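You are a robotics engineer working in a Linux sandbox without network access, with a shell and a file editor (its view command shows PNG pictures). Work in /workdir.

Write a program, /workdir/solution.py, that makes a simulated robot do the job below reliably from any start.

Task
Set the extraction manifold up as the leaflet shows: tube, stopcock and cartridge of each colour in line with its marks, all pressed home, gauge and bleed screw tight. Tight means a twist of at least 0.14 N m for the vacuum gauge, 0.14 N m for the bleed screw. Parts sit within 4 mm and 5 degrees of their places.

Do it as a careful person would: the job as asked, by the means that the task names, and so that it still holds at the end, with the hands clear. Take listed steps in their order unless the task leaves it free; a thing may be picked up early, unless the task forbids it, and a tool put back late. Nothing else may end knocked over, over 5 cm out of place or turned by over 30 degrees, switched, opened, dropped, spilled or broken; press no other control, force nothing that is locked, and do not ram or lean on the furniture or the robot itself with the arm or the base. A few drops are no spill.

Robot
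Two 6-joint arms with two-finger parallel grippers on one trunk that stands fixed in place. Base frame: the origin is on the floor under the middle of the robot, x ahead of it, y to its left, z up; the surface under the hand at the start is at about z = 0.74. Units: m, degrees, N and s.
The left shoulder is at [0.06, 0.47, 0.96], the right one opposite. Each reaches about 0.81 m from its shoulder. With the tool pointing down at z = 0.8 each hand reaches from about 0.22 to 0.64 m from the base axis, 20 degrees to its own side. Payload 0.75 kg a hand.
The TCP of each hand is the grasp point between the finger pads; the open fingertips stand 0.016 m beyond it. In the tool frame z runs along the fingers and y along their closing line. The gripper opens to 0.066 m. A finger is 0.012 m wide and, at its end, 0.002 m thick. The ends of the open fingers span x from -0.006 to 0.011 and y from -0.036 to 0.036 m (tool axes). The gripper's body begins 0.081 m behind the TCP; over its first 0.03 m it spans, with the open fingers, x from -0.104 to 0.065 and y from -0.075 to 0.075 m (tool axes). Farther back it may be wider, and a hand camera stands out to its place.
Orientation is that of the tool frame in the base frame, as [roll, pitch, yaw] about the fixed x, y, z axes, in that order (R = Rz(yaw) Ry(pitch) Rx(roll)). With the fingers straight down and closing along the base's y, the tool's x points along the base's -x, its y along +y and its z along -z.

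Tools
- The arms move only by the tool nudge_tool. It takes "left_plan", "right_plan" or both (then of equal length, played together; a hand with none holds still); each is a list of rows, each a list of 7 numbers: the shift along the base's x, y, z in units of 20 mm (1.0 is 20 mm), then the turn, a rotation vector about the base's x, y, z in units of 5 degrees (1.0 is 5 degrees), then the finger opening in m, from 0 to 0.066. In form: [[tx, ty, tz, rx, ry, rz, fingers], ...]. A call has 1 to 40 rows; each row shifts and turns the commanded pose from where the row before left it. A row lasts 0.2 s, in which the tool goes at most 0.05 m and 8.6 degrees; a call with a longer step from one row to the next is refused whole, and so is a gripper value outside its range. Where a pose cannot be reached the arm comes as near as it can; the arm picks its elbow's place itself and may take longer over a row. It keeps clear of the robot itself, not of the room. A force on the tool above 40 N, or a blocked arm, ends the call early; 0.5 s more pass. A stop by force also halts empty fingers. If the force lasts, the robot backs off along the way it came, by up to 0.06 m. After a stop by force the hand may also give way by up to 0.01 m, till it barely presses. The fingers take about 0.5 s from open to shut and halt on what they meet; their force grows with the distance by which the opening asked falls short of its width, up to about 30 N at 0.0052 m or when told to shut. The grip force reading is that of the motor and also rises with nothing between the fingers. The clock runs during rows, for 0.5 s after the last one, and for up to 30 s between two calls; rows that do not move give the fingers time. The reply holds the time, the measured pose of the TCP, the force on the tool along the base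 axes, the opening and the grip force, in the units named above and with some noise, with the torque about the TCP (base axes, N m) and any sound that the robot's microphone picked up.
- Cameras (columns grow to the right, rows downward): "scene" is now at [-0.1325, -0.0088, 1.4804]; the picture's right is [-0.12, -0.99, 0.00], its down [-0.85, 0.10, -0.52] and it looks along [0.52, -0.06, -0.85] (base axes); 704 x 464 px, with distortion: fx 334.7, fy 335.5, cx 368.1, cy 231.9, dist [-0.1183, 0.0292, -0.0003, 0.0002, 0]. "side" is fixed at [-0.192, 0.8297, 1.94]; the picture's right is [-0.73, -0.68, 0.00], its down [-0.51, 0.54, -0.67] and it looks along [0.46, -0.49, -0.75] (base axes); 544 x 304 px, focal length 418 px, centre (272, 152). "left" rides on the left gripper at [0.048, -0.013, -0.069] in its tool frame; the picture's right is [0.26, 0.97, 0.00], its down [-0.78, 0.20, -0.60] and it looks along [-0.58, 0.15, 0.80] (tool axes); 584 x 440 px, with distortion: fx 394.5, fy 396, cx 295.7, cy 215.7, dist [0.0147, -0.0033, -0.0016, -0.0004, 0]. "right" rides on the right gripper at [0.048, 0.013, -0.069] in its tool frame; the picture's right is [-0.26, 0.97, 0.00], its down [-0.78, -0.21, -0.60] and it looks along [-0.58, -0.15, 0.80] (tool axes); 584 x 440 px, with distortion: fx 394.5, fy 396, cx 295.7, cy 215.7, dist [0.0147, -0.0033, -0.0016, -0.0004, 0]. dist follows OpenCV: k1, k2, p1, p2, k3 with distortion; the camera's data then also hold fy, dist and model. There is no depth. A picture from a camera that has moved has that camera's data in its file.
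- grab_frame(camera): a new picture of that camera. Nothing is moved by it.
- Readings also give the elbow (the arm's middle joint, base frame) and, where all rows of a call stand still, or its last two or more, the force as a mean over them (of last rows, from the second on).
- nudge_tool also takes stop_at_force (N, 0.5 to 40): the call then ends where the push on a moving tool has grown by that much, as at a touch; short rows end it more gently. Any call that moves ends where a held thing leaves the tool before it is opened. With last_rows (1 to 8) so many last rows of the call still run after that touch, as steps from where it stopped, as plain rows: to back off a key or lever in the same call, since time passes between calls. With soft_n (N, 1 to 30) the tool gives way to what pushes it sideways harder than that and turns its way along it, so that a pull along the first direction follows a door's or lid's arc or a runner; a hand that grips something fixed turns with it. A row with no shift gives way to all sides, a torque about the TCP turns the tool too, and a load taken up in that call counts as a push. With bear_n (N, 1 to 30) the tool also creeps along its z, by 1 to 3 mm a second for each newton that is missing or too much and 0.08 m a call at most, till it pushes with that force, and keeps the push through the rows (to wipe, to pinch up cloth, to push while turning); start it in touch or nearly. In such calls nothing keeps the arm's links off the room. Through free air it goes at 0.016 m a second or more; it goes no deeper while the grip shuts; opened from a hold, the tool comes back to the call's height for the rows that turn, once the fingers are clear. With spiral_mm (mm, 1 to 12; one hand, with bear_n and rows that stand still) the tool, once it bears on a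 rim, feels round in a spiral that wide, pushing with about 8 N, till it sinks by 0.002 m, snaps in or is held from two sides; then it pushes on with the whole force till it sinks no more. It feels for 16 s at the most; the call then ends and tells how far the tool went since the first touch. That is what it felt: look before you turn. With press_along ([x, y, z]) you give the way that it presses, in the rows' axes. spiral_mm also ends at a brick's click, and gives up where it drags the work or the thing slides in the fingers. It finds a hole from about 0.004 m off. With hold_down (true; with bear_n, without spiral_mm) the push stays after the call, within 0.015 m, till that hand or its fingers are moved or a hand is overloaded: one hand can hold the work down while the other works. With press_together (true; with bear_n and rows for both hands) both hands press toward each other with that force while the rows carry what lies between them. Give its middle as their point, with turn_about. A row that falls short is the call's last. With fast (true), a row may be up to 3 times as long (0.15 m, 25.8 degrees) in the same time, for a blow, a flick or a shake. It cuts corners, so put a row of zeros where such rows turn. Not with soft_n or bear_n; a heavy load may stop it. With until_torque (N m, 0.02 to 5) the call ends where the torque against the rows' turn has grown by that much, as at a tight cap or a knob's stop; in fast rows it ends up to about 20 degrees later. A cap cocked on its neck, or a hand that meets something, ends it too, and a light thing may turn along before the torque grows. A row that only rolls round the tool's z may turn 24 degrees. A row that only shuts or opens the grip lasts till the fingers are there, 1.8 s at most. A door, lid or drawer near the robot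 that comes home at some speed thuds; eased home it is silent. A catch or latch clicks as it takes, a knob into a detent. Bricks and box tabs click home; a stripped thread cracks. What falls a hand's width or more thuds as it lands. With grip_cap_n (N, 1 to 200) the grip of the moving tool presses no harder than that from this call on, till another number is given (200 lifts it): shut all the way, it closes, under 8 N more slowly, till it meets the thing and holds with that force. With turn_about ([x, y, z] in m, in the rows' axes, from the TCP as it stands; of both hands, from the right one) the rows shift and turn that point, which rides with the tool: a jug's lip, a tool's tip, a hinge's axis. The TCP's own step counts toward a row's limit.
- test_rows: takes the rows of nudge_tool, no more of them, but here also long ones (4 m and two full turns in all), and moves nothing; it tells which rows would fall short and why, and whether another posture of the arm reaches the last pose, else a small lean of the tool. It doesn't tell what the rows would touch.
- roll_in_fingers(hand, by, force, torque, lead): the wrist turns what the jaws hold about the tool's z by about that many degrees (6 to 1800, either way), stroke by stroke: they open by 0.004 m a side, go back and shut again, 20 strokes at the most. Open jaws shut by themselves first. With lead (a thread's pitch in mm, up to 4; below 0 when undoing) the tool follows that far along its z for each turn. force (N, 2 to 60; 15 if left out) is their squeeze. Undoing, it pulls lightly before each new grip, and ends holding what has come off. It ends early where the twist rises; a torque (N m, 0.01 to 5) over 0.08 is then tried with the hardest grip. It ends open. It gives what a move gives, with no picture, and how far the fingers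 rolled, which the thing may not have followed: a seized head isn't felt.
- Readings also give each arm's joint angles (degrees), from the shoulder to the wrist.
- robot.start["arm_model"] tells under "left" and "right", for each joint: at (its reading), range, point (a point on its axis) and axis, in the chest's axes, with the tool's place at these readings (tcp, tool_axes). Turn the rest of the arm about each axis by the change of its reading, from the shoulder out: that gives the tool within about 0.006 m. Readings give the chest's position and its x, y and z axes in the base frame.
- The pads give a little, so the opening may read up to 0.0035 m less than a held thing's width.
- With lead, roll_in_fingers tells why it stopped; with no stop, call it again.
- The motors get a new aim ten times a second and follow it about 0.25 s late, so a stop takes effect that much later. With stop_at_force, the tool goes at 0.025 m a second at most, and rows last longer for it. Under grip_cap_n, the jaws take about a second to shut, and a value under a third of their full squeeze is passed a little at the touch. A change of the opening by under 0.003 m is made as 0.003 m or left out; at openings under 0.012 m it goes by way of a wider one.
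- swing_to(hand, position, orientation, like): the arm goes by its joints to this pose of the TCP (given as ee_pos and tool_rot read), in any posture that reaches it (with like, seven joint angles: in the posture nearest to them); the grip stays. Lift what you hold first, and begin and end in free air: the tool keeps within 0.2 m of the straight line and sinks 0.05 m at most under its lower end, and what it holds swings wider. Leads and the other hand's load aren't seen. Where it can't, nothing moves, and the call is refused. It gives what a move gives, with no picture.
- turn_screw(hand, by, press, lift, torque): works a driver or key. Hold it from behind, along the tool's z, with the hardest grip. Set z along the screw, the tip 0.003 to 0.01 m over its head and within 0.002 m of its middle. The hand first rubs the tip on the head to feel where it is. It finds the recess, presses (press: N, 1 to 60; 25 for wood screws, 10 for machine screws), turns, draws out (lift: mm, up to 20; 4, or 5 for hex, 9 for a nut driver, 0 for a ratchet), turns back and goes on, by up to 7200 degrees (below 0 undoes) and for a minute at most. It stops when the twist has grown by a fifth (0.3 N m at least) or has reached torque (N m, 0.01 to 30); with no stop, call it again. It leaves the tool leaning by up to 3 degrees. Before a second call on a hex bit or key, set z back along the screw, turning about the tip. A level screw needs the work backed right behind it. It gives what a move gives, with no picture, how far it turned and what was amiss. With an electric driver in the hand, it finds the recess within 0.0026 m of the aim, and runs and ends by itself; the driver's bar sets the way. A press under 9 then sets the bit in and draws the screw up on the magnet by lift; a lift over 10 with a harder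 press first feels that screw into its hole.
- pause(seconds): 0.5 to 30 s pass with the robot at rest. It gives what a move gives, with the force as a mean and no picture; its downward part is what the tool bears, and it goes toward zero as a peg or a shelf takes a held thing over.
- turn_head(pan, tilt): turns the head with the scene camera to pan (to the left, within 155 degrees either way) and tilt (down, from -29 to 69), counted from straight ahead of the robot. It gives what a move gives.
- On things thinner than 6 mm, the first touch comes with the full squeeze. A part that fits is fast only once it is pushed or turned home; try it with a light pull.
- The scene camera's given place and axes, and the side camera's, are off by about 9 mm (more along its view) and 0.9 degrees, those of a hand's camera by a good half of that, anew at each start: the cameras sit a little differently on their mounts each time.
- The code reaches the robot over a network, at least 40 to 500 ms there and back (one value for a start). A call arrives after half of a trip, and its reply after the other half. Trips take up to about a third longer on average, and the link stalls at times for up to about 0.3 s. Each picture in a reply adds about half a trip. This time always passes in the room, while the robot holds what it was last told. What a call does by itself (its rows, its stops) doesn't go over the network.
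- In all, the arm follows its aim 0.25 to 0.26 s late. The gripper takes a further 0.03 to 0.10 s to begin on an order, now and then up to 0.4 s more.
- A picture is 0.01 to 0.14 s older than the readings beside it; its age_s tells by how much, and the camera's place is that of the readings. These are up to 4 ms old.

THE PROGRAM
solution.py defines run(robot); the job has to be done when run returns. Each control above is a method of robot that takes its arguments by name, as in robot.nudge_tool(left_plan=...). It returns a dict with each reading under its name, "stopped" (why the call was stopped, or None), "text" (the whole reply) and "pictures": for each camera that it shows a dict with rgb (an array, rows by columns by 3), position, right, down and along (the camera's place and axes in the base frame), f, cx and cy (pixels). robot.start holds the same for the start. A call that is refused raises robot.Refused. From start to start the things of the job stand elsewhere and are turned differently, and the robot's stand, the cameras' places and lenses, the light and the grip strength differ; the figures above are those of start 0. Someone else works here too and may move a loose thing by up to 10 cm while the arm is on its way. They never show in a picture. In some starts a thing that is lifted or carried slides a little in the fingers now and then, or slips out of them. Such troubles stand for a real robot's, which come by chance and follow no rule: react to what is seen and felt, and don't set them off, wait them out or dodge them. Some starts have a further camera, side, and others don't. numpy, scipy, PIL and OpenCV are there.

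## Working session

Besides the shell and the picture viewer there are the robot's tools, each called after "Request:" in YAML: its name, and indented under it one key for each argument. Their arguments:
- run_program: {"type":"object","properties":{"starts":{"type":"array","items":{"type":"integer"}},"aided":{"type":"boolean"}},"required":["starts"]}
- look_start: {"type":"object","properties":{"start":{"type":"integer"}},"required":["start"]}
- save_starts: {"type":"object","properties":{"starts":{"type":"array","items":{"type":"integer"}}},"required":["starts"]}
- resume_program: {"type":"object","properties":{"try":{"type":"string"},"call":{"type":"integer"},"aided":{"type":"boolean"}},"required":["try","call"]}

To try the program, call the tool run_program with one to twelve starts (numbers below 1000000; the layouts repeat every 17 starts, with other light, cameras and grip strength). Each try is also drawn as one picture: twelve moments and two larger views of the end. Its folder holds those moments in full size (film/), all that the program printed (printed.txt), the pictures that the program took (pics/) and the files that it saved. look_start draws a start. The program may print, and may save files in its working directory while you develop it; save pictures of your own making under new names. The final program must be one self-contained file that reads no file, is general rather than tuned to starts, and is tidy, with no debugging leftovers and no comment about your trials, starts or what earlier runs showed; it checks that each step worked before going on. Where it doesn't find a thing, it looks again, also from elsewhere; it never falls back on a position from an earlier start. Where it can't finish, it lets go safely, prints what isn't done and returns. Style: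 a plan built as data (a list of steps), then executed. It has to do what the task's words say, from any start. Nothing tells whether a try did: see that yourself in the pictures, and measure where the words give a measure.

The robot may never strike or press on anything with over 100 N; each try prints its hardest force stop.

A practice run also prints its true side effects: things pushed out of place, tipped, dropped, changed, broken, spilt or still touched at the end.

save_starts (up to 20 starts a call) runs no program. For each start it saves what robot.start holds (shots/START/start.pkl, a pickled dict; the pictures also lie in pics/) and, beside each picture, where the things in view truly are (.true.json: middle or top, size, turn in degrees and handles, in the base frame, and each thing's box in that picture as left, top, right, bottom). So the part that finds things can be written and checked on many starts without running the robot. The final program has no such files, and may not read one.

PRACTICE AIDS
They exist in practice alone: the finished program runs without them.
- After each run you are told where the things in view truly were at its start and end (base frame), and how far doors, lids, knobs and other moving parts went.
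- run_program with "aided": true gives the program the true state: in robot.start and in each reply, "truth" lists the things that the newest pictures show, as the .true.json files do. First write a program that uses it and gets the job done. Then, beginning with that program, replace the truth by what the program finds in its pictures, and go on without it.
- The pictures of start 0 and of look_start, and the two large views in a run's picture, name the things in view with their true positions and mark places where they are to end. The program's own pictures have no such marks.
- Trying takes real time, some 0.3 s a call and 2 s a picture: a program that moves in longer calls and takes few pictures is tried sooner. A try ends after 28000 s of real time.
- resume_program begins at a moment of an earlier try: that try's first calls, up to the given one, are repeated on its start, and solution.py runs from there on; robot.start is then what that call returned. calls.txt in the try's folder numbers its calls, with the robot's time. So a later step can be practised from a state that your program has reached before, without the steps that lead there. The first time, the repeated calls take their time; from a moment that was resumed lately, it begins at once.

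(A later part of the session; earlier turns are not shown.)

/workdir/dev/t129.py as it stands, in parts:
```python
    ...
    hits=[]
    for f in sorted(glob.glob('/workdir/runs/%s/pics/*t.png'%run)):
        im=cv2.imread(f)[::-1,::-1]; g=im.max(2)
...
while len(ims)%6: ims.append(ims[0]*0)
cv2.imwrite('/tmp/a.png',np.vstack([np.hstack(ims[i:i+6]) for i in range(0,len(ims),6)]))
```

Request:
run_program:
  starts: [155,157,158,159,160,161,162,163,165,166,167,171]

```text
start 155: the program ran to its end; ended at 1442 s after 726 calls; force stops 0; side effects: none; picture: runs/065_start155/film.png
truly, at the start (base frame, m): manifold tank middle [0.387, -0.079, 0.787], turned -160.0 degrees; tube carrier middle [0.265, 0.291, 0.782], turned -86.0 degrees; manifold lid middle [0.296, -0.337, 0.765], turned -88.0 degrees; red collection tube middle [0.42, 0.253, 0.781], turned -63.0 degrees; yellow collection tube middle [0.37, 0.352, 0.781], turned -63.0 degrees; green collection tube middle [0.436, 0.22, 0.781], turned -63.0 degrees; blue collection tube middle [0.386, 0.319, 0.781], turned -63.0 degrees; purple collection tube middle [0.403, 0.286, 0.781], turned -63.0 degrees; red stopcock middle [0.41, -0.357, 0.766], turned -96.0 degrees; red cartridge middle [0.515, 0.328, 0.781], turned -87.0 degrees; yellow stopcock middle [0.405, -0.394, 0.766], turned -96.0 degrees; yellow cartridge middle [0.521, 0.217, 0.781], turned -87.0 degrees; green stopcock middle [0.418, -0.284, 0.766], turned -96.0 degrees; green cartridge middle [0.517, 0.291, 0.781], turned -87.0 degrees; blue stopcock middle [0.401, -0.431, 0.766], turned -96.0 degrees; blue cartridge middle [0.513, 0.365, 0.781], turned -87.0 degrees
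truly, at the end (base frame, m): manifold tank middle [0.288, -0.03, 0.787], turned -91.0 degrees; tube carrier middle [0.29, -0.032, 0.788], turned -91.0 degrees; manifold lid middle [0.287, -0.038, 0.832], turned -91.0 degrees; red collection tube middle [0.291, 0.036, 0.787], turned -116.0 degrees; green collection tube middle [0.29, -0.032, 0.787], turned -116.0 degrees; blue collection tube middle [0.289, -0.066, 0.787], turned -110.0 degrees; purple collection tube middle [0.289, -0.1, 0.787], turned -90.0 degrees; red stopcock middle [0.283, 0.037, 0.867], turned -93.0 degrees; red cartridge middle [0.288, 0.036, 0.914], turned -151.0 degrees; yellow stopcock middle [0.283, 0.003, 0.867], turned -92.0 degrees; yellow cartridge middle [0.288, 0.002, 0.914], turned -123.0 degrees; green stopcock middle [0.283, -0.031, 0.867], turned -97.0 degrees; green cartridge middle [0.287, -0.032, 0.914], turned -91.0 degrees; blue stopcock middle [0.282, -0.066, 0.867], turned -90.0 degrees; blue cartridge middle [0.287, -0.066, 0.914], turned -106.0 degrees; purple stopcock middle [0.282, -0.099, 0.867], turned -92.0 degrees
Done: find the things
Done: bring the tank within reach for the carrier
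Done: set the carrier into the tank
Done: bring the tank within reach for the tubes
Done: put the tubes into the carrier
Done: bring the tank within reach for the lid and its parts
Done: put the lid on
Done: screw the gauge in
Done: screw the bleed screw in
Not done: the green stopcock is in its hole, but 5 degrees out of line
Done: press the stopcocks home
Done: press the cartridges home
Done: take the hands away

start 157: the program ran to its end; ended at 1408 s after 684 calls; force stops 0; side effects: none; picture: runs/065_start157/film.png
truly, at the start (base frame, m): manifold tank middle [0.464, -0.133, 0.787], turned -93.0 degrees; tube carrier middle [0.326, 0.245, 0.782], turned -97.0 degrees; manifold lid middle [0.302, -0.445, 0.765], turned -96.0 degrees; red collection tube middle [0.435, 0.142, 0.781], turned -85.0 degrees; yellow collection tube middle [0.424, 0.253, 0.781], turned -85.0 degrees; green collection tube middle [0.438, 0.105, 0.781], turned -85.0 degrees; blue collection tube middle [0.428, 0.216, 0.781], turned -85.0 degrees; purple collection tube middle [0.431, 0.179, 0.781], turned -85.0 degrees; red stopcock middle [0.434, -0.413, 0.766], turned -95.0 degrees; red cartridge middle [0.532, 0.189, 0.781], turned -105.0 degrees; yellow stopcock middle [0.431, -0.45, 0.766], turned -95.0 degrees; yellow cartridge middle [0.503, 0.082, 0.781], turned -105.0 degrees; green stopcock middle [0.44, -0.339, 0.766], turned -95.0 degrees; green cartridge middle [0.523, 0.154, 0.781], turned -105.0 degrees; blue stopcock middle [0.428, -0.487, 0.766], turned -95.0 degrees; blue cartridge middle [0.542, 0.225, 0.781], turned -105.0 degrees
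truly, at the end (base frame, m): manifold tank middle [0.291, -0.06, 0.787], turned -93.0 degrees; tube carrier middle [0.291, -0.061, 0.788], turned -93.0 degrees; manifold lid middle [0.289, -0.066, 0.832], turned -93.0 degrees; red collection tube middle [0.294, 0.006, 0.787], turned -138.0 degrees; yellow collection tube middle [0.293, -0.027, 0.787], turned -155.0 degrees; green collection tube middle [0.291, -0.062, 0.787], turned -122.0 degrees; blue collection tube middle [0.29, -0.096, 0.787], turned -122.0 degrees; purple collection tube middle [0.287, -0.129, 0.787], turned -116.0 degrees; red stopcock middle [0.289, 0.008, 0.867], turned -93.0 degrees; red cartridge middle [0.293, 0.008, 0.914], turned -138.0 degrees; yellow stopcock middle [0.287, -0.026, 0.867], turned -93.0 degrees; yellow cartridge middle [0.291, -0.026, 0.914], turned -123.0 degrees; green stopcock middle [0.285, -0.06, 0.867], turned -93.0 degrees; green cartridge middle [0.29, -0.06, 0.914], turned -78.0 degrees; blue stopcock middle [0.283, -0.094, 0.867], turned -93.0 degrees; blue cartridge middle [0.288, -0.094, 0.914], turned -124.0 degrees
Done: find the things
Done: bring the tank within reach for the carrier
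Done: set the carrier into the tank
Done: bring the tank within reach for the tubes
Done: put the tubes into the carrier
Done: bring the tank within reach for the lid and its parts
Done: put the lid on
Done: screw the gauge in
Done: screw the bleed screw in
Done: press the stopcocks home
Done: press the cartridges home
Done: take the hands away

start 158: the program ran to its end; ended at 1604 s after 797 calls; force stops 2, the hardest at 41 N; side effects: none; picture: runs/065_start158/film.png
truly, at the start (base frame, m): manifold tank middle [0.524, -0.037, 0.787], turned 7.0 degrees; tube carrier middle [0.383, 0.399, 0.782], turned 87.0 degrees; manifold lid middle [0.374, -0.279, 0.765], turned -89.0 degrees; red collection tube middle [0.486, 0.253, 0.781], turned -82.0 degrees; yellow collection tube middle [0.47, 0.363, 0.781], turned -82.0 degrees; green collection tube middle [0.491, 0.216, 0.781], turned -82.0 degrees; blue collection tube middle [0.475, 0.326, 0.781], turned -82.0 degrees; purple collection tube middle [0.48, 0.289, 0.781], turned -82.0 degrees; red stopcock middle [0.516, -0.275, 0.766], turned -96.0 degrees; red cartridge middle [0.658, 0.359, 0.781], turned -89.0 degrees; yellow stopcock middle [0.512, -0.312, 0.766], turned -96.0 degrees; yellow cartridge middle [0.66, 0.248, 0.781], turned -89.0 degrees; green stopcock middle [0.524, -0.201, 0.766], turned -96.0 degrees; green cartridge middle [0.659, 0.322, 0.781], turned -89.0 degrees; blue stopcock middle [0.508, -0.348, 0.766], turned -96.0 degrees; blue cartridge middle [0.658, 0.396, 0.781], turned -89.0 degrees
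truly, at the end (base frame, m): manifold tank middle [0.41, 0.018, 0.787], turned 113.0 degrees; tube carrier middle [0.41, 0.018, 0.788], turned -67.0 degrees; manifold lid middle [0.412, 0.013, 0.832], turned -67.0 degrees; red collection tube middle [0.383, 0.081, 0.787], turned -55.0 degrees; yellow collection tube middle [0.397, 0.05, 0.787], turned -54.0 degrees; green collection tube middle [0.41, 0.019, 0.787], turned -21.0 degrees; blue collection tube middle [0.424, -0.013, 0.787], turned -81.0 degrees; purple collection tube middle [0.438, -0.044, 0.787], turned -21.0 degrees; red stopcock middle [0.379, 0.079, 0.867], turned -67.0 degrees; red cartridge middle [0.384, 0.08, 0.914], turned -127.0 degrees; yellow stopcock middle [0.392, 0.048, 0.867], turned -67.0 degrees; yellow cartridge middle [0.397, 0.049, 0.914], turned -127.0 degrees; green stopcock middle [0.406, 0.017, 0.867], turned -67.0 degrees; green cartridge middle [0.41, 0.018, 0.914], turned -172.0 degrees; blue stopcock middle [0.419, -0.015, 0.867], turned -67.0 degrees; blue cartridge middle [0.423, -0.013, 0.914], turned -131.0 degrees
Done: find the things
Done: bring the tank within reach for the carrier
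Done: set the carrier into the tank
Done: bring the tank within reach for the tubes
Done: put the tubes into the carrier
Done: bring the tank within reach for the lid and its parts
Done: put the lid on
Done: screw the gauge in
Done: screw the bleed screw in
Done: press the stopcocks home
Done: press the cartridges home
Done: take the hands away

start 159: the program ran to its end; ended at 1870 s after 768 calls; force stops 2, the hardest at 40 N; side effects: none; picture: runs/065_start159/film.png
truly, at the start (base frame, m): manifold tank middle [0.491, -0.054, 0.787], turned -105.0 degrees; tube carrier middle [0.298, 0.302, 0.782], turned -95.0 degrees; manifold lid middle [0.283, -0.06, 0.765], turned 95.0 degrees; red collection tube middle [0.399, 0.226, 0.781], turned -101.0 degrees; yellow collection tube middle [0.419, 0.335, 0.781], turned -101.0 degrees; green collection tube middle [0.392, 0.189, 0.781], turned -101.0 degrees; blue collection tube middle [0.412, 0.298, 0.781], turned -101.0 degrees; purple collection tube middle [0.406, 0.262, 0.781], turned -101.0 degrees; red stopcock middle [0.391, -0.343, 0.766], turned -87.0 degrees; red cartridge middle [0.521, 0.257, 0.781], turned -68.0 degrees; yellow stopcock middle [0.393, -0.38, 0.766], turned -87.0 degrees; yellow cartridge middle [0.563, 0.155, 0.781], turned -68.0 degrees; green stopcock middle [0.387, -0.269, 0.766], turned -87.0 degrees; green cartridge middle [0.535, 0.223, 0.781], turned -68.0 degrees; blue stopcock middle [0.395, -0.417, 0.766], turned -87.0 degrees; blue cartridge middle [0.507, 0.292, 0.781], turned -68.0 degrees
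truly, at the end (base frame, m): manifold tank middle [0.389, -0.031, 0.787], turned -80.0 degrees; tube carrier middle [0.388, -0.031, 0.788], turned -80.0 degrees; manifold lid middle [0.389, -0.037, 0.832], turned -80.0 degrees; red collection tube middle [0.377, 0.036, 0.787], turned -143.0 degrees; yellow collection tube middle [0.383, 0.003, 0.787], turned -153.0 degrees; green collection tube middle [0.389, -0.031, 0.787], turned -95.0 degrees; blue collection tube middle [0.394, -0.065, 0.787], turned 173.0 degrees; purple collection tube middle [0.4, -0.099, 0.787], turned 174.0 degrees; red stopcock middle [0.372, 0.035, 0.867], turned -73.0 degrees; red cartridge middle [0.377, 0.036, 0.914], turned -96.0 degrees; yellow stopcock middle [0.378, 0.002, 0.867], turned -81.0 degrees; yellow cartridge middle [0.383, 0.002, 0.914], turned -80.0 degrees; green stopcock middle [0.384, -0.031, 0.867], turned -80.0 degrees; green cartridge middle [0.388, -0.031, 0.914], turned -65.0 degrees; blue stopcock middle [0.389, -0.065, 0.867], turned -79.0 degrees; blue cartridge middle [0.394, -0.064, 0.914], turned -81.0 degrees
Done: find the things
Done: bring the tank within reach for the carrier
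Done: set the carrier into the tank
Done: bring the tank within reach for the tubes
Done: put the tubes into the carrier
Done: bring the tank within reach for the lid and its parts
Done: put the lid on
Done: screw the gauge in
Done: screw the bleed screw in
Not done: the red stopcock is in its hole, but 7 degrees out of line
Done: press the stopcocks home
Done: press the cartridges home
Done: take the hands away

start 160: the program ran to its end; ended at 1685 s after 743 calls; force stops 1, the hardest at 41 N; side effects: none; picture: runs/065_start160/film.png
truly, at the start (base frame, m): manifold tank middle [0.515, -0.019, 0.787], turned -50.0 degrees; tube carrier middle [0.38, 0.275, 0.782], turned 88.0 degrees; manifold lid middle [0.403, -0.314, 0.765], turned -91.0 degrees; red collection tube middle [0.505, 0.198, 0.781], turned -88.0 degrees; yellow collection tube middle [0.501, 0.309, 0.781], turned -88.0 degrees; green collection tube middle [0.507, 0.161, 0.781], turned -88.0 degrees; blue collection tube middle [0.502, 0.272, 0.781], turned -88.0 degrees; purple collection tube middle [0.504, 0.235, 0.781], turned -88.0 degrees; red stopcock middle [0.499, -0.349, 0.766], turned -103.0 degrees; red cartridge middle [0.61, 0.294, 0.781], turned -65.0 degrees; yellow stopcock middle [0.491, -0.386, 0.766], turned -103.0 degrees; yellow cartridge middle [0.656, 0.193, 0.781], turned -65.0 degrees; green stopcock middle [0.515, -0.277, 0.766], turned -103.0 degrees; green cartridge middle [0.625, 0.26, 0.781], turned -65.0 degrees; blue stopcock middle [0.483, -0.422, 0.766], turned -103.0 degrees; blue cartridge middle [0.594, 0.328, 0.781], turned -65.0 degrees
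truly, at the end (base frame, m): manifold tank middle [0.372, -0.02, 0.787], turned -86.0 degrees; tube carrier middle [0.373, -0.019, 0.788], turned -86.0 degrees; manifold lid middle [0.371, -0.026, 0.832], turned -86.0 degrees; red collection tube middle [0.369, 0.048, 0.787], turned -149.0 degrees; yellow collection tube middle [0.37, 0.014, 0.787], turned -148.0 degrees; green collection tube middle [0.373, -0.02, 0.787], turned -132.0 degrees; blue collection tube middle [0.375, -0.054, 0.787], turned -175.0 degrees; purple collection tube middle [0.378, -0.088, 0.787], turned -160.0 degrees; red stopcock middle [0.362, 0.047, 0.867], turned -88.0 degrees; red cartridge middle [0.366, 0.047, 0.914], turned -101.0 degrees; yellow stopcock middle [0.364, 0.013, 0.867], turned -87.0 degrees; yellow cartridge middle [0.368, 0.014, 0.914], turned -101.0 degrees; green stopcock middle [0.366, -0.02, 0.867], turned -86.0 degrees; green cartridge middle [0.371, -0.02, 0.914], turned -71.0 degrees; blue stopcock middle [0.369, -0.055, 0.867], turned -85.0 degrees; blue cartridge middle [0.373, -0.054, 0.914], turned -116.0 degrees
Done: find the things
Done: bring the tank within reach for the carrier
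Done: set the carrier into the tank
Done: bring the tank within reach for the tubes
Done: put the tubes into the carrier
Done: bring the tank within reach for the lid and its parts
Done: put the lid on
Done: screw the gauge in
Done: screw the bleed screw in
Done: press the stopcocks home
Done: press the cartridges home
Done: take the hands away

start 161: the program ran to its end; ended at 1677 s after 836 calls; force stops 0; side effects: none; picture: runs/065_start161/film.png
truly, at the start (base frame, m): manifold tank middle [0.579, -0.027, 0.787], turned -70.0 degrees; tube carrier middle [0.392, 0.092, 0.782], turned 76.0 degrees; manifold lid middle [0.398, -0.257, 0.765], turned -93.0 degrees; red collection tube middle [0.533, 0.259, 0.781], turned -79.0 degrees; yellow collection tube middle [0.512, 0.368, 0.781], turned -79.0 degrees; green collection tube middle [0.54, 0.223, 0.781], turned -79.0 degrees; blue collection tube middle [0.519, 0.332, 0.781], turned -79.0 degrees; purple collection tube middle [0.526, 0.295, 0.781], turned -79.0 degrees; red stopcock middle [0.491, -0.336, 0.766], turned -89.0 degrees; red cartridge middle [0.634, 0.292, 0.781], turned -80.0 degrees; yellow stopcock middle [0.491, -0.373, 0.766], turned -89.0 degrees; yellow cartridge middle [0.654, 0.182, 0.781], turned -80.0 degrees; green stopcock middle [0.49, -0.262, 0.766], turned -89.0 degrees; green cartridge middle [0.64, 0.255, 0.781], turned -80.0 degrees; blue stopcock middle [0.492, -0.41, 0.766], turned -89.0 degrees; blue cartridge middle [0.627, 0.328, 0.781], turned -80.0 degrees
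truly, at the end (base frame, m): manifold tank middle [0.375, -0.04, 0.787], turned -90.0 degrees; tube carrier middle [0.376, -0.041, 0.788], turned -91.0 degrees; manifold lid middle [0.375, -0.047, 0.832], turned -91.0 degrees; red collection tube middle [0.377, 0.027, 0.787], turned -151.0 degrees; yellow collection tube middle [0.377, -0.007, 0.787], turned -152.0 degrees; green collection tube middle [0.376, -0.042, 0.787], turned -136.0 degrees; blue collection tube middle [0.376, -0.076, 0.787], turned -105.0 degrees; purple collection tube middle [0.375, -0.11, 0.787], turned -165.0 degrees; red stopcock middle [0.371, 0.027, 0.867], turned -91.0 degrees; red cartridge middle [0.376, 0.026, 0.914], turned -121.0 degrees; yellow stopcock middle [0.371, -0.007, 0.867], turned -91.0 degrees; yellow cartridge middle [0.376, -0.008, 0.914], turned -120.0 degrees; green stopcock middle [0.37, -0.041, 0.867], turned -91.0 degrees; green cartridge middle [0.375, -0.041, 0.914], turned -75.0 degrees; blue stopcock middle [0.37, -0.075, 0.867], turned -92.0 degrees; blue cartridge middle [0.374, -0.075, 0.914], turned -123.0 degrees
Done: find the things
Done: bring the tank within reach for the carrier
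Done: set the carrier into the tank
Done: bring the tank within reach for the tubes
Done: put the tubes into the carrier
Done: bring the tank within reach for the lid and its parts
Done: put the lid on
Done: screw the gauge in
Trying again: the bleed screw has slipped out of the fingers
Done: screw the bleed screw in
Done: press the stopcocks home
Done: press the cartridges home
Done: take the hands away

start 162: the program ran to its end; ended at 1614 s after 716 calls; force stops 0; side effects: none; picture: runs/065_start162/film.png
truly, at the start (base frame, m): manifold tank middle [0.428, -0.029, 0.787], turned -113.0 degrees; tube carrier middle [0.254, 0.256, 0.782], turned -90.0 degrees; manifold lid middle [0.245, -0.306, 0.765], turned -93.0 degrees; red collection tube middle [0.333, 0.25, 0.781], turned -96.0 degrees; yellow collection tube middle [0.345, 0.361, 0.781], turned -96.0 degrees; green collection tube middle [0.329, 0.214, 0.781], turned -96.0 degrees; blue collection tube middle [0.341, 0.324, 0.781], turned -96.0 degrees; purple collection tube middle [0.337, 0.287, 0.781], turned -96.0 degrees; red stopcock middle [0.353, -0.287, 0.766], turned -88.0 degrees; red cartridge middle [0.432, 0.294, 0.781], turned -100.0 degrees; yellow stopcock middle [0.354, -0.324, 0.766], turned -88.0 degrees; yellow cartridge middle [0.413, 0.185, 0.781], turned -100.0 degrees; green stopcock middle [0.35, -0.213, 0.766], turned -88.0 degrees; green cartridge middle [0.425, 0.257, 0.781], turned -100.0 degrees; blue stopcock middle [0.355, -0.361, 0.766], turned -88.0 degrees; blue cartridge middle [0.438, 0.33, 0.781], turned -100.0 degrees
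truly, at the end (base frame, m): manifold tank middle [0.353, -0.017, 0.787], turned -65.0 degrees; tube carrier middle [0.354, -0.017, 0.788], turned -65.0 degrees; manifold lid middle [0.355, -0.021, 0.832], turned -65.0 degrees; red collection tube middle [0.325, 0.044, 0.787], turned -127.0 degrees; yellow collection tube middle [0.34, 0.013, 0.787], turned -134.0 degrees; green collection tube middle [0.354, -0.017, 0.787], turned -110.0 degrees; blue collection tube middle [0.369, -0.048, 0.787], turned -154.0 degrees; purple collection tube middle [0.383, -0.08, 0.787], turned -80.0 degrees; red stopcock middle [0.32, 0.044, 0.867], turned -65.0 degrees; red cartridge middle [0.324, 0.046, 0.914], turned -140.0 degrees; yellow stopcock middle [0.334, 0.013, 0.867], turned -64.0 degrees; yellow cartridge middle [0.338, 0.015, 0.914], turned -125.0 degrees; green stopcock middle [0.349, -0.018, 0.867], turned -65.0 degrees; green cartridge middle [0.353, -0.016, 0.914], turned -95.0 degrees; blue stopcock middle [0.363, -0.048, 0.867], turned -65.0 degrees; blue cartridge middle [0.367, -0.047, 0.914], turned -110.0 degrees
Done: find the things
Done: bring the tank within reach for the carrier
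Done: set the carrier into the tank
Done: bring the tank within reach for the tubes
Done: put the tubes into the carrier
Done: bring the tank within reach for the lid and its parts
Done: put the lid on
Done: screw the gauge in
Done: screw the bleed screw in
Done: press the stopcocks home
Done: press the cartridges home
Done: take the hands away

start 163: the program ran to its end; ended at 1433 s after 774 calls; force stops 0; side effects: none; picture: runs/065_start163/film.png
truly, at the start (base frame, m): manifold tank middle [0.459, -0.129, 0.787], turned 168.0 degrees; tube carrier middle [0.275, 0.111, 0.782], turned 76.0 degrees; manifold lid middle [0.288, -0.394, 0.765], turned -83.0 degrees; red collection tube middle [0.376, 0.154, 0.781], turned -91.0 degrees; yellow collection tube middle [0.378, 0.265, 0.781], turned -91.0 degrees; green collection tube middle [0.376, 0.117, 0.781], turned -91.0 degrees; blue collection tube middle [0.377, 0.228, 0.781], turned -91.0 degrees; purple collection tube middle [0.377, 0.191, 0.781], turned -91.0 degrees; red stopcock middle [0.394, -0.314, 0.766], turned -87.0 degrees; red cartridge middle [0.534, 0.247, 0.781], turned -75.0 degrees; yellow stopcock middle [0.395, -0.351, 0.766], turned -87.0 degrees; yellow cartridge middle [0.563, 0.14, 0.781], turned -75.0 degrees; green stopcock middle [0.39, -0.24, 0.766], turned -87.0 degrees; green cartridge middle [0.544, 0.211, 0.781], turned -75.0 degrees; blue stopcock middle [0.397, -0.388, 0.766], turned -87.0 degrees; blue cartridge middle [0.524, 0.282, 0.781], turned -75.0 degrees
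truly, at the end (base frame, m): manifold tank middle [0.361, -0.017, 0.787], turned 137.0 degrees; tube carrier middle [0.361, -0.019, 0.788], turned -43.0 degrees; manifold lid middle [0.365, -0.022, 0.832], turned -43.0 degrees; red collection tube middle [0.311, 0.027, 0.787], turned -115.0 degrees; yellow collection tube middle [0.337, 0.004, 0.787], turned -105.0 degrees; green collection tube middle [0.361, -0.019, 0.787], turned -72.0 degrees; blue collection tube middle [0.386, -0.042, 0.787], turned -72.0 degrees; purple collection tube middle [0.411, -0.065, 0.787], turned -61.0 degrees; red stopcock middle [0.308, 0.025, 0.867], turned -42.0 degrees; red cartridge middle [0.311, 0.029, 0.914], turned -104.0 degrees; yellow stopcock middle [0.333, 0.002, 0.867], turned -42.0 degrees; yellow cartridge middle [0.336, 0.005, 0.915], turned -103.0 degrees; green stopcock middle [0.358, -0.021, 0.867], turned -42.0 degrees; green cartridge middle [0.361, -0.018, 0.914], turned -73.0 degrees; blue stopcock middle [0.383, -0.044, 0.867], turned -42.0 degrees; blue cartridge middle [0.386, -0.041, 0.914], turned -103.0 degrees
Done: find the things
Done: bring the tank within reach for the carrier
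Done: set the carrier into the tank
Done: bring the tank within reach for the tubes
Done: put the tubes into the carrier
Done: bring the tank within reach for the lid and its parts
Done: put the lid on
Done: screw the gauge in
Done: screw the bleed screw in
Done: press the stopcocks home
Done: press the cartridges home
Done: take the hands away

start 165: the program ran to its end; ended at 1714 s after 780 calls; force stops 0; side effects: none; picture: runs/065_start165/film.png
truly, at the start (base frame, m): manifold tank middle [0.507, 0.029, 0.787], turned -110.0 degrees; tube carrier middle [0.332, 0.316, 0.782], turned -90.0 degrees; manifold lid middle [0.328, -0.173, 0.765], turned -104.0 degrees; red collection tube middle [0.456, 0.272, 0.781], turned -90.0 degrees; yellow collection tube middle [0.456, 0.383, 0.781], turned -90.0 degrees; green collection tube middle [0.455, 0.235, 0.781], turned -90.0 degrees; blue collection tube middle [0.456, 0.346, 0.781], turned -90.0 degrees; purple collection tube middle [0.456, 0.309, 0.781], turned -90.0 degrees; red stopcock middle [0.456, -0.232, 0.766], turned -89.0 degrees; red cartridge middle [0.518, 0.33, 0.781], turned -90.0 degrees; yellow stopcock middle [0.457, -0.269, 0.766], turned -89.0 degrees; yellow cartridge middle [0.517, 0.219, 0.781], turned -90.0 degrees; green stopcock middle [0.455, -0.158, 0.766], turned -89.0 degrees; green cartridge middle [0.518, 0.293, 0.781], turned -90.0 degrees; blue stopcock middle [0.458, -0.306, 0.766], turned -89.0 degrees; blue cartridge middle [0.518, 0.367, 0.781], turned -90.0 degrees
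truly, at the end (base frame, m): manifold tank middle [0.328, -0.006, 0.787], turned -89.0 degrees; tube carrier middle [0.327, -0.004, 0.788], turned -89.0 degrees; manifold lid middle [0.328, -0.01, 0.832], turned -89.0 degrees; red collection tube middle [0.326, 0.063, 0.787], turned -157.0 degrees; yellow collection tube middle [0.326, 0.031, 0.787], turned -161.0 degrees; green collection tube middle [0.327, -0.004, 0.787], turned -134.0 degrees; blue collection tube middle [0.328, -0.038, 0.787], turned -180.0 degrees; purple collection tube middle [0.328, -0.072, 0.787], turned -179.0 degrees; red stopcock middle [0.323, 0.064, 0.867], turned -90.0 degrees; red cartridge middle [0.328, 0.063, 0.914], turned -149.0 degrees; yellow stopcock middle [0.323, 0.03, 0.867], turned -90.0 degrees; yellow cartridge middle [0.328, 0.029, 0.914], turned -119.0 degrees; green stopcock middle [0.324, -0.004, 0.867], turned -90.0 degrees; green cartridge middle [0.328, -0.004, 0.914], turned -89.0 degrees; blue stopcock middle [0.324, -0.039, 0.867], turned -89.0 degrees; blue cartridge middle [0.328, -0.039, 0.914], turned -105.0 degrees
Done: find the things
Done: bring the tank within reach for the carrier
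Done: set the carrier into the tank
Done: bring the tank within reach for the tubes
Done: put the tubes into the carrier
Done: bring the tank within reach for the lid and its parts
Done: put the lid on
Done: screw the gauge in
Done: screw the bleed screw in
Done: press the stopcocks home
Done: press the cartridges home
Done: take the hands away

start 166: the program ran to its end; ended at 1407 s after 717 calls; force stops 2, the hardest at 40 N; side effects: none; picture: runs/065_start166/film.png
truly, at the start (base frame, m): manifold tank middle [0.481, 0.019, 0.787], turned -1.0 degrees; tube carrier middle [0.379, 0.368, 0.782], turned -100.0 degrees; manifold lid middle [0.353, -0.315, 0.765], turned -97.0 degrees; red collection tube middle [0.472, 0.263, 0.781], turned -91.0 degrees; yellow collection tube middle [0.473, 0.374, 0.781], turned -91.0 degrees; green collection tube middle [0.471, 0.226, 0.781], turned -91.0 degrees; blue collection tube middle [0.472, 0.337, 0.781], turned -91.0 degrees; purple collection tube middle [0.472, 0.3, 0.781], turned -91.0 degrees; red stopcock middle [0.445, -0.31, 0.766], turned -90.0 degrees; red cartridge middle [0.564, 0.322, 0.781], turned -89.0 degrees; yellow stopcock middle [0.445, -0.347, 0.766], turned -90.0 degrees; yellow cartridge middle [0.565, 0.211, 0.781], turned -89.0 degrees; green stopcock middle [0.445, -0.236, 0.766], turned -90.0 degrees; green cartridge middle [0.564, 0.285, 0.781], turned -89.0 degrees; blue stopcock middle [0.445, -0.384, 0.766], turned -90.0 degrees; blue cartridge middle [0.563, 0.359, 0.781], turned -89.0 degrees
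truly, at the end (base frame, m): manifold tank middle [0.349, 0.007, 0.787], turned -83.0 degrees; tube carrier middle [0.35, 0.007, 0.788], turned -83.0 degrees; manifold lid middle [0.349, 0.001, 0.832], turned -83.0 degrees; red collection tube middle [0.341, 0.074, 0.787], turned -147.0 degrees; yellow collection tube middle [0.346, 0.04, 0.787], turned -153.0 degrees; green collection tube middle [0.35, 0.006, 0.787], turned -127.0 degrees; blue collection tube middle [0.354, -0.028, 0.787], turned -172.0 degrees; purple collection tube middle [0.359, -0.061, 0.787], turned -172.0 degrees; red stopcock middle [0.336, 0.074, 0.867], turned -83.0 degrees; red cartridge middle [0.34, 0.074, 0.914], turned -143.0 degrees; yellow stopcock middle [0.34, 0.04, 0.867], turned -86.0 degrees; yellow cartridge middle [0.345, 0.04, 0.914], turned -113.0 degrees; green stopcock middle [0.344, 0.006, 0.867], turned -83.0 degrees; green cartridge middle [0.349, 0.007, 0.914], turned -84.0 degrees; blue stopcock middle [0.348, -0.028, 0.867], turned -82.0 degrees; blue cartridge middle [0.353, -0.027, 0.914], turned -99.0 degrees
Done: find the things
Done: bring the tank within reach for the carrier
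Done: set the carrier into the tank
Done: bring the tank within reach for the tubes
Done: put the tubes into the carrier
Done: bring the tank within reach for the lid and its parts
Done: put the lid on
Done: screw the gauge in
Done: screw the bleed screw in
Done: press the stopcocks home
Done: press the cartridges home
Done: take the hands away

start 167: the program ran to its end; ended at 1724 s after 789 calls; force stops 0; side effects: none; picture: runs/065_start167/film.png
truly, at the start (base frame, m): manifold tank middle [0.472, -0.05, 0.787], turned -177.0 degrees; tube carrier middle [0.307, 0.176, 0.782], turned -90.0 degrees; manifold lid middle [0.333, -0.305, 0.765], turned 95.0 degrees; red collection tube middle [0.464, 0.209, 0.781], turned -66.0 degrees; yellow collection tube middle [0.418, 0.311, 0.781], turned -66.0 degrees; green collection tube middle [0.479, 0.175, 0.781], turned -66.0 degrees; blue collection tube middle [0.433, 0.277, 0.781], turned -66.0 degrees; purple collection tube middle [0.448, 0.243, 0.781], turned -66.0 degrees; red stopcock middle [0.433, -0.383, 0.766], turned -89.0 degrees; red cartridge middle [0.568, 0.273, 0.781], turned -98.0 degrees; yellow stopcock middle [0.433, -0.42, 0.766], turned -89.0 degrees; yellow cartridge middle [0.552, 0.163, 0.781], turned -98.0 degrees; green stopcock middle [0.431, -0.309, 0.766], turned -89.0 degrees; green cartridge middle [0.562, 0.236, 0.781], turned -98.0 degrees; blue stopcock middle [0.434, -0.457, 0.766], turned -89.0 degrees; blue cartridge middle [0.573, 0.31, 0.781], turned -98.0 degrees
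truly, at the end (base frame, m): manifold tank middle [0.372, -0.041, 0.787], turned -75.0 degrees; tube carrier middle [0.374, -0.042, 0.788], turned -75.0 degrees; manifold lid middle [0.374, -0.048, 0.832], turned -75.0 degrees; red collection tube middle [0.357, 0.024, 0.787], turned -28.0 degrees; yellow collection tube middle [0.366, -0.009, 0.787], turned -46.0 degrees; green collection tube middle [0.374, -0.041, 0.787], turned -29.0 degrees; blue collection tube middle [0.383, -0.075, 0.787], turned -28.0 degrees; purple collection tube middle [0.392, -0.108, 0.787], turned -28.0 degrees; red stopcock middle [0.35, 0.022, 0.867], turned -76.0 degrees; red cartridge middle [0.355, 0.023, 0.914], turned -135.0 degrees; yellow stopcock middle [0.359, -0.011, 0.867], turned -74.0 degrees; yellow cartridge middle [0.364, -0.01, 0.914], turned -120.0 degrees; green stopcock middle [0.368, -0.043, 0.867], turned -75.0 degrees; green cartridge middle [0.372, -0.043, 0.914], turned -75.0 degrees; blue stopcock middle [0.377, -0.076, 0.867], turned -75.0 degrees; blue cartridge middle [0.381, -0.076, 0.915], turned -121.0 degrees
Done: find the things
Done: bring the tank within reach for the carrier
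Done: set the carrier into the tank
Done: bring the tank within reach for the tubes
Done: put the tubes into the carrier
Done: bring the tank within reach for the lid and its parts
Done: put the lid on
Done: screw the gauge in
Done: screw the bleed screw in
Done: press the stopcocks home
Done: press the cartridges home
Done: take the hands away

start 171: the program ran to its end; ended at 1789 s after 773 calls; force stops 1, the hardest at 40 N; side effects: none; picture: runs/065_start171/film.png
truly, at the start (base frame, m): manifold tank middle [0.61, -0.089, 0.787], turned 119.0 degrees; tube carrier middle [0.443, 0.08, 0.782], turned -90.0 degrees; manifold lid middle [0.438, -0.398, 0.765], turned -84.0 degrees; red collection tube middle [0.55, 0.176, 0.781], turned -119.0 degrees; yellow collection tube middle [0.603, 0.273, 0.781], turned -119.0 degrees; green collection tube middle [0.532, 0.143, 0.781], turned -119.0 degrees; blue collection tube middle [0.585, 0.241, 0.781], turned -119.0 degrees; purple collection tube middle [0.567, 0.208, 0.781], turned -119.0 degrees; red stopcock middle [0.56, -0.404, 0.766], turned -77.0 degrees; red cartridge middle [0.68, 0.251, 0.781], turned -82.0 degrees; yellow stopcock middle [0.568, -0.44, 0.766], turned -77.0 degrees; yellow cartridge middle [0.696, 0.141, 0.781], turned -82.0 degrees; green stopcock middle [0.543, -0.332, 0.766], turned -77.0 degrees; green cartridge middle [0.685, 0.214, 0.781], turned -82.0 degrees; blue stopcock middle [0.577, -0.476, 0.766], turned -77.0 degrees; blue cartridge middle [0.675, 0.287, 0.781], turned -82.0 degrees
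truly, at the end (base frame, m): manifold tank middle [0.414, -0.052, 0.787], turned 91.0 degrees; tube carrier middle [0.416, -0.054, 0.788], turned -89.0 degrees; manifold lid middle [0.414, -0.058, 0.832], turned -89.0 degrees; green collection tube middle [0.416, -0.054, 0.787], turned -105.0 degrees; red stopcock middle [0.409, 0.016, 0.867], turned -90.0 degrees; red cartridge middle [0.413, 0.016, 0.914], turned -119.0 degrees; yellow stopcock middle [0.409, -0.018, 0.867], turned -88.0 degrees; yellow cartridge middle [0.414, -0.018, 0.914], turned -118.0 degrees; green stopcock middle [0.409, -0.052, 0.867], turned -87.0 degrees; green cartridge middle [0.414, -0.052, 0.914], turned -148.0 degrees; blue stopcock middle [0.41, -0.086, 0.867], turned -89.0 degrees; blue cartridge middle [0.414, -0.086, 0.914], turned -118.0 degrees; purple stopcock middle [0.41, -0.12, 0.867], turned -89.0 degrees; purple cartridge middle [0.415, -0.12, 0.914], turned -149.0 degrees; vacuum gauge middle [0.413, 0.064, 0.867], turned -10.0 degrees; bleed screw middle [0.415, -0.168, 0.864], turned 24.0 degrees
Done: find the things
Trying again: the tank was not found
Done: bring the tank within reach for the carrier
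Done: set the carrier into the tank
Done: bring the tank within reach for the tubes
Done: put the tubes into the carrier
Done: bring the tank within reach for the lid and its parts
Done: put the lid on
Done: screw the gauge in
Done: screw the bleed screw in
Done: press the stopcocks home
Done: press the cartridges home
Done: take the hands away
```

```bash
cd /workdir/dev; cat > t130.py <<'EOF'
import sys,glob,cv2,numpy as np
run=sys.argv[1]; lo,hi=int(sys.argv[2]),int(sys.argv[3]); sc=float(sys.argv[4]) if len(sys.argv)>4 else 1
ims=[]
for f in sorted(glob.glob('/workdir/runs/%s/pics/*t.png'%run)):
    n=int(f.split('/')[-1].split('_')[0])
    if lo<=n<=hi:
        im=cv2.imread(f)[::-1,::-1][140:400,210:420]; im=np.ascontiguousarray(cv2.resize(im,None,fx=sc,fy=sc,interpolation=cv2.INTER_AREA)); cv2.putText(im,str(n),(3,12),0,.45,(0,255,255),1); ims.append(im)
c=int(1260/ims[0].shape[1])
while len(ims)%c: ims.append(ims[0]*0)
cv2.imwrite(sys.argv[5] if len(sys.argv)>5 else '/tmp/a.png',np.vstack([np.hstack(ims[i:i+c]) for i in range(0,len(ims),c)]))
EOF
python t130.py 065_start155 490 620 .45; python t130.py 065_start159 510 600 .45 /tmp/b.png
```

```text
(no output)
```

View /tmp/a.png

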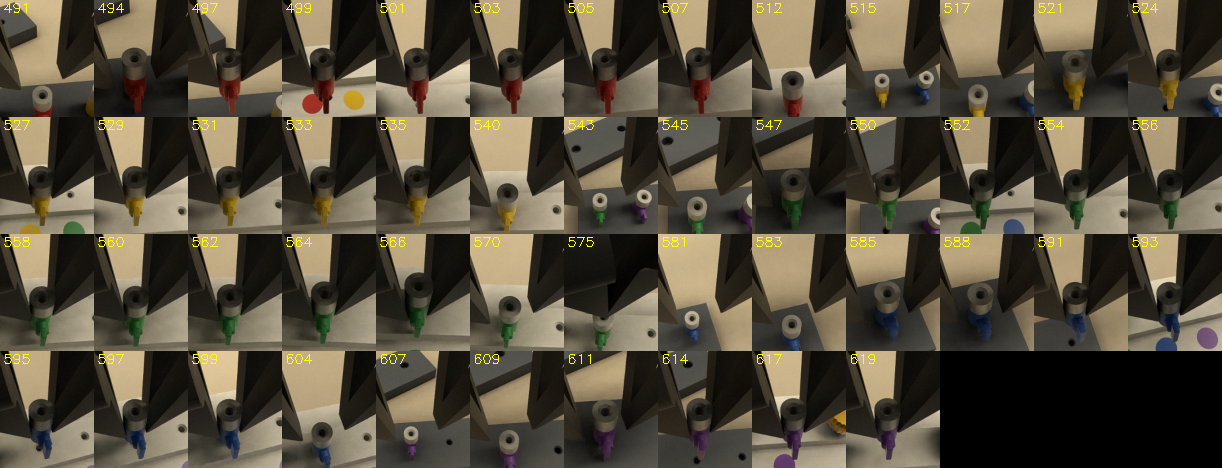

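View /tmp/b.png

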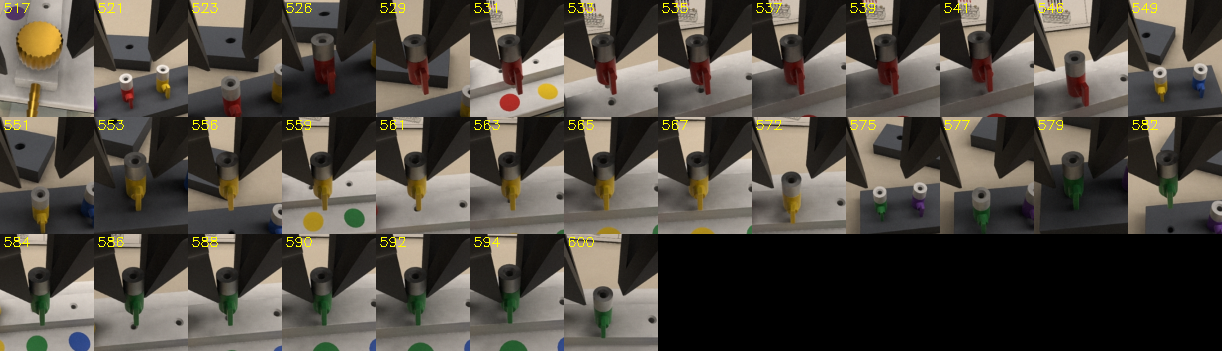

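```bash
cd /workdir/dev; python t130.py 065_start155 556 575 1.0;  python t130.py 065_start159 533 546 1.0 /tmp/b.png; python - <<'EOF'
import cv2,numpy as np
a,b=cv2.imread('/tmp/a.png'),cv2.imread('/tmp/b.png'); cv2.imwrite('/tmp/a.png',np.vstack([a,b]))
EOF
cat ../runs/065_start159/pics/541_right.json | head -c 600; sed -n 488,500p ../runs/065_start159/calls.txt
```

```text
{"position": [0.3156, 0.0374, 0.9319], "right": [0.1375, 0.9888, 0.0574], "down": [0.5357, -0.123, 0.8353], "along": [0.8331, -0.0841, -0.5467], "f": 394.5, "cx": 295.7, "cy": 215.7, "fy": 396.0, "dist": [0.0147, -0.0033, -0.0016, -0.0004, 0], "model": "radial", "age_s": 0.025}488 1340.2 s nudge_tool
489 1340.7 s grab_frame
490 1344.0 s nudge_tool
491 1344.7 s grab_frame
492 1347.3 s nudge_tool
493 1347.8 s grab_frame
494 1349.6 s nudge_tool
495 1352.2 s nudge_tool
496 1352.8 s grab_frame
497 1359.1 s nudge_tool
498 1359.5 s grab_frame
499 1362.8 s nudge_tool
500 1363.3 s grab_frame
```

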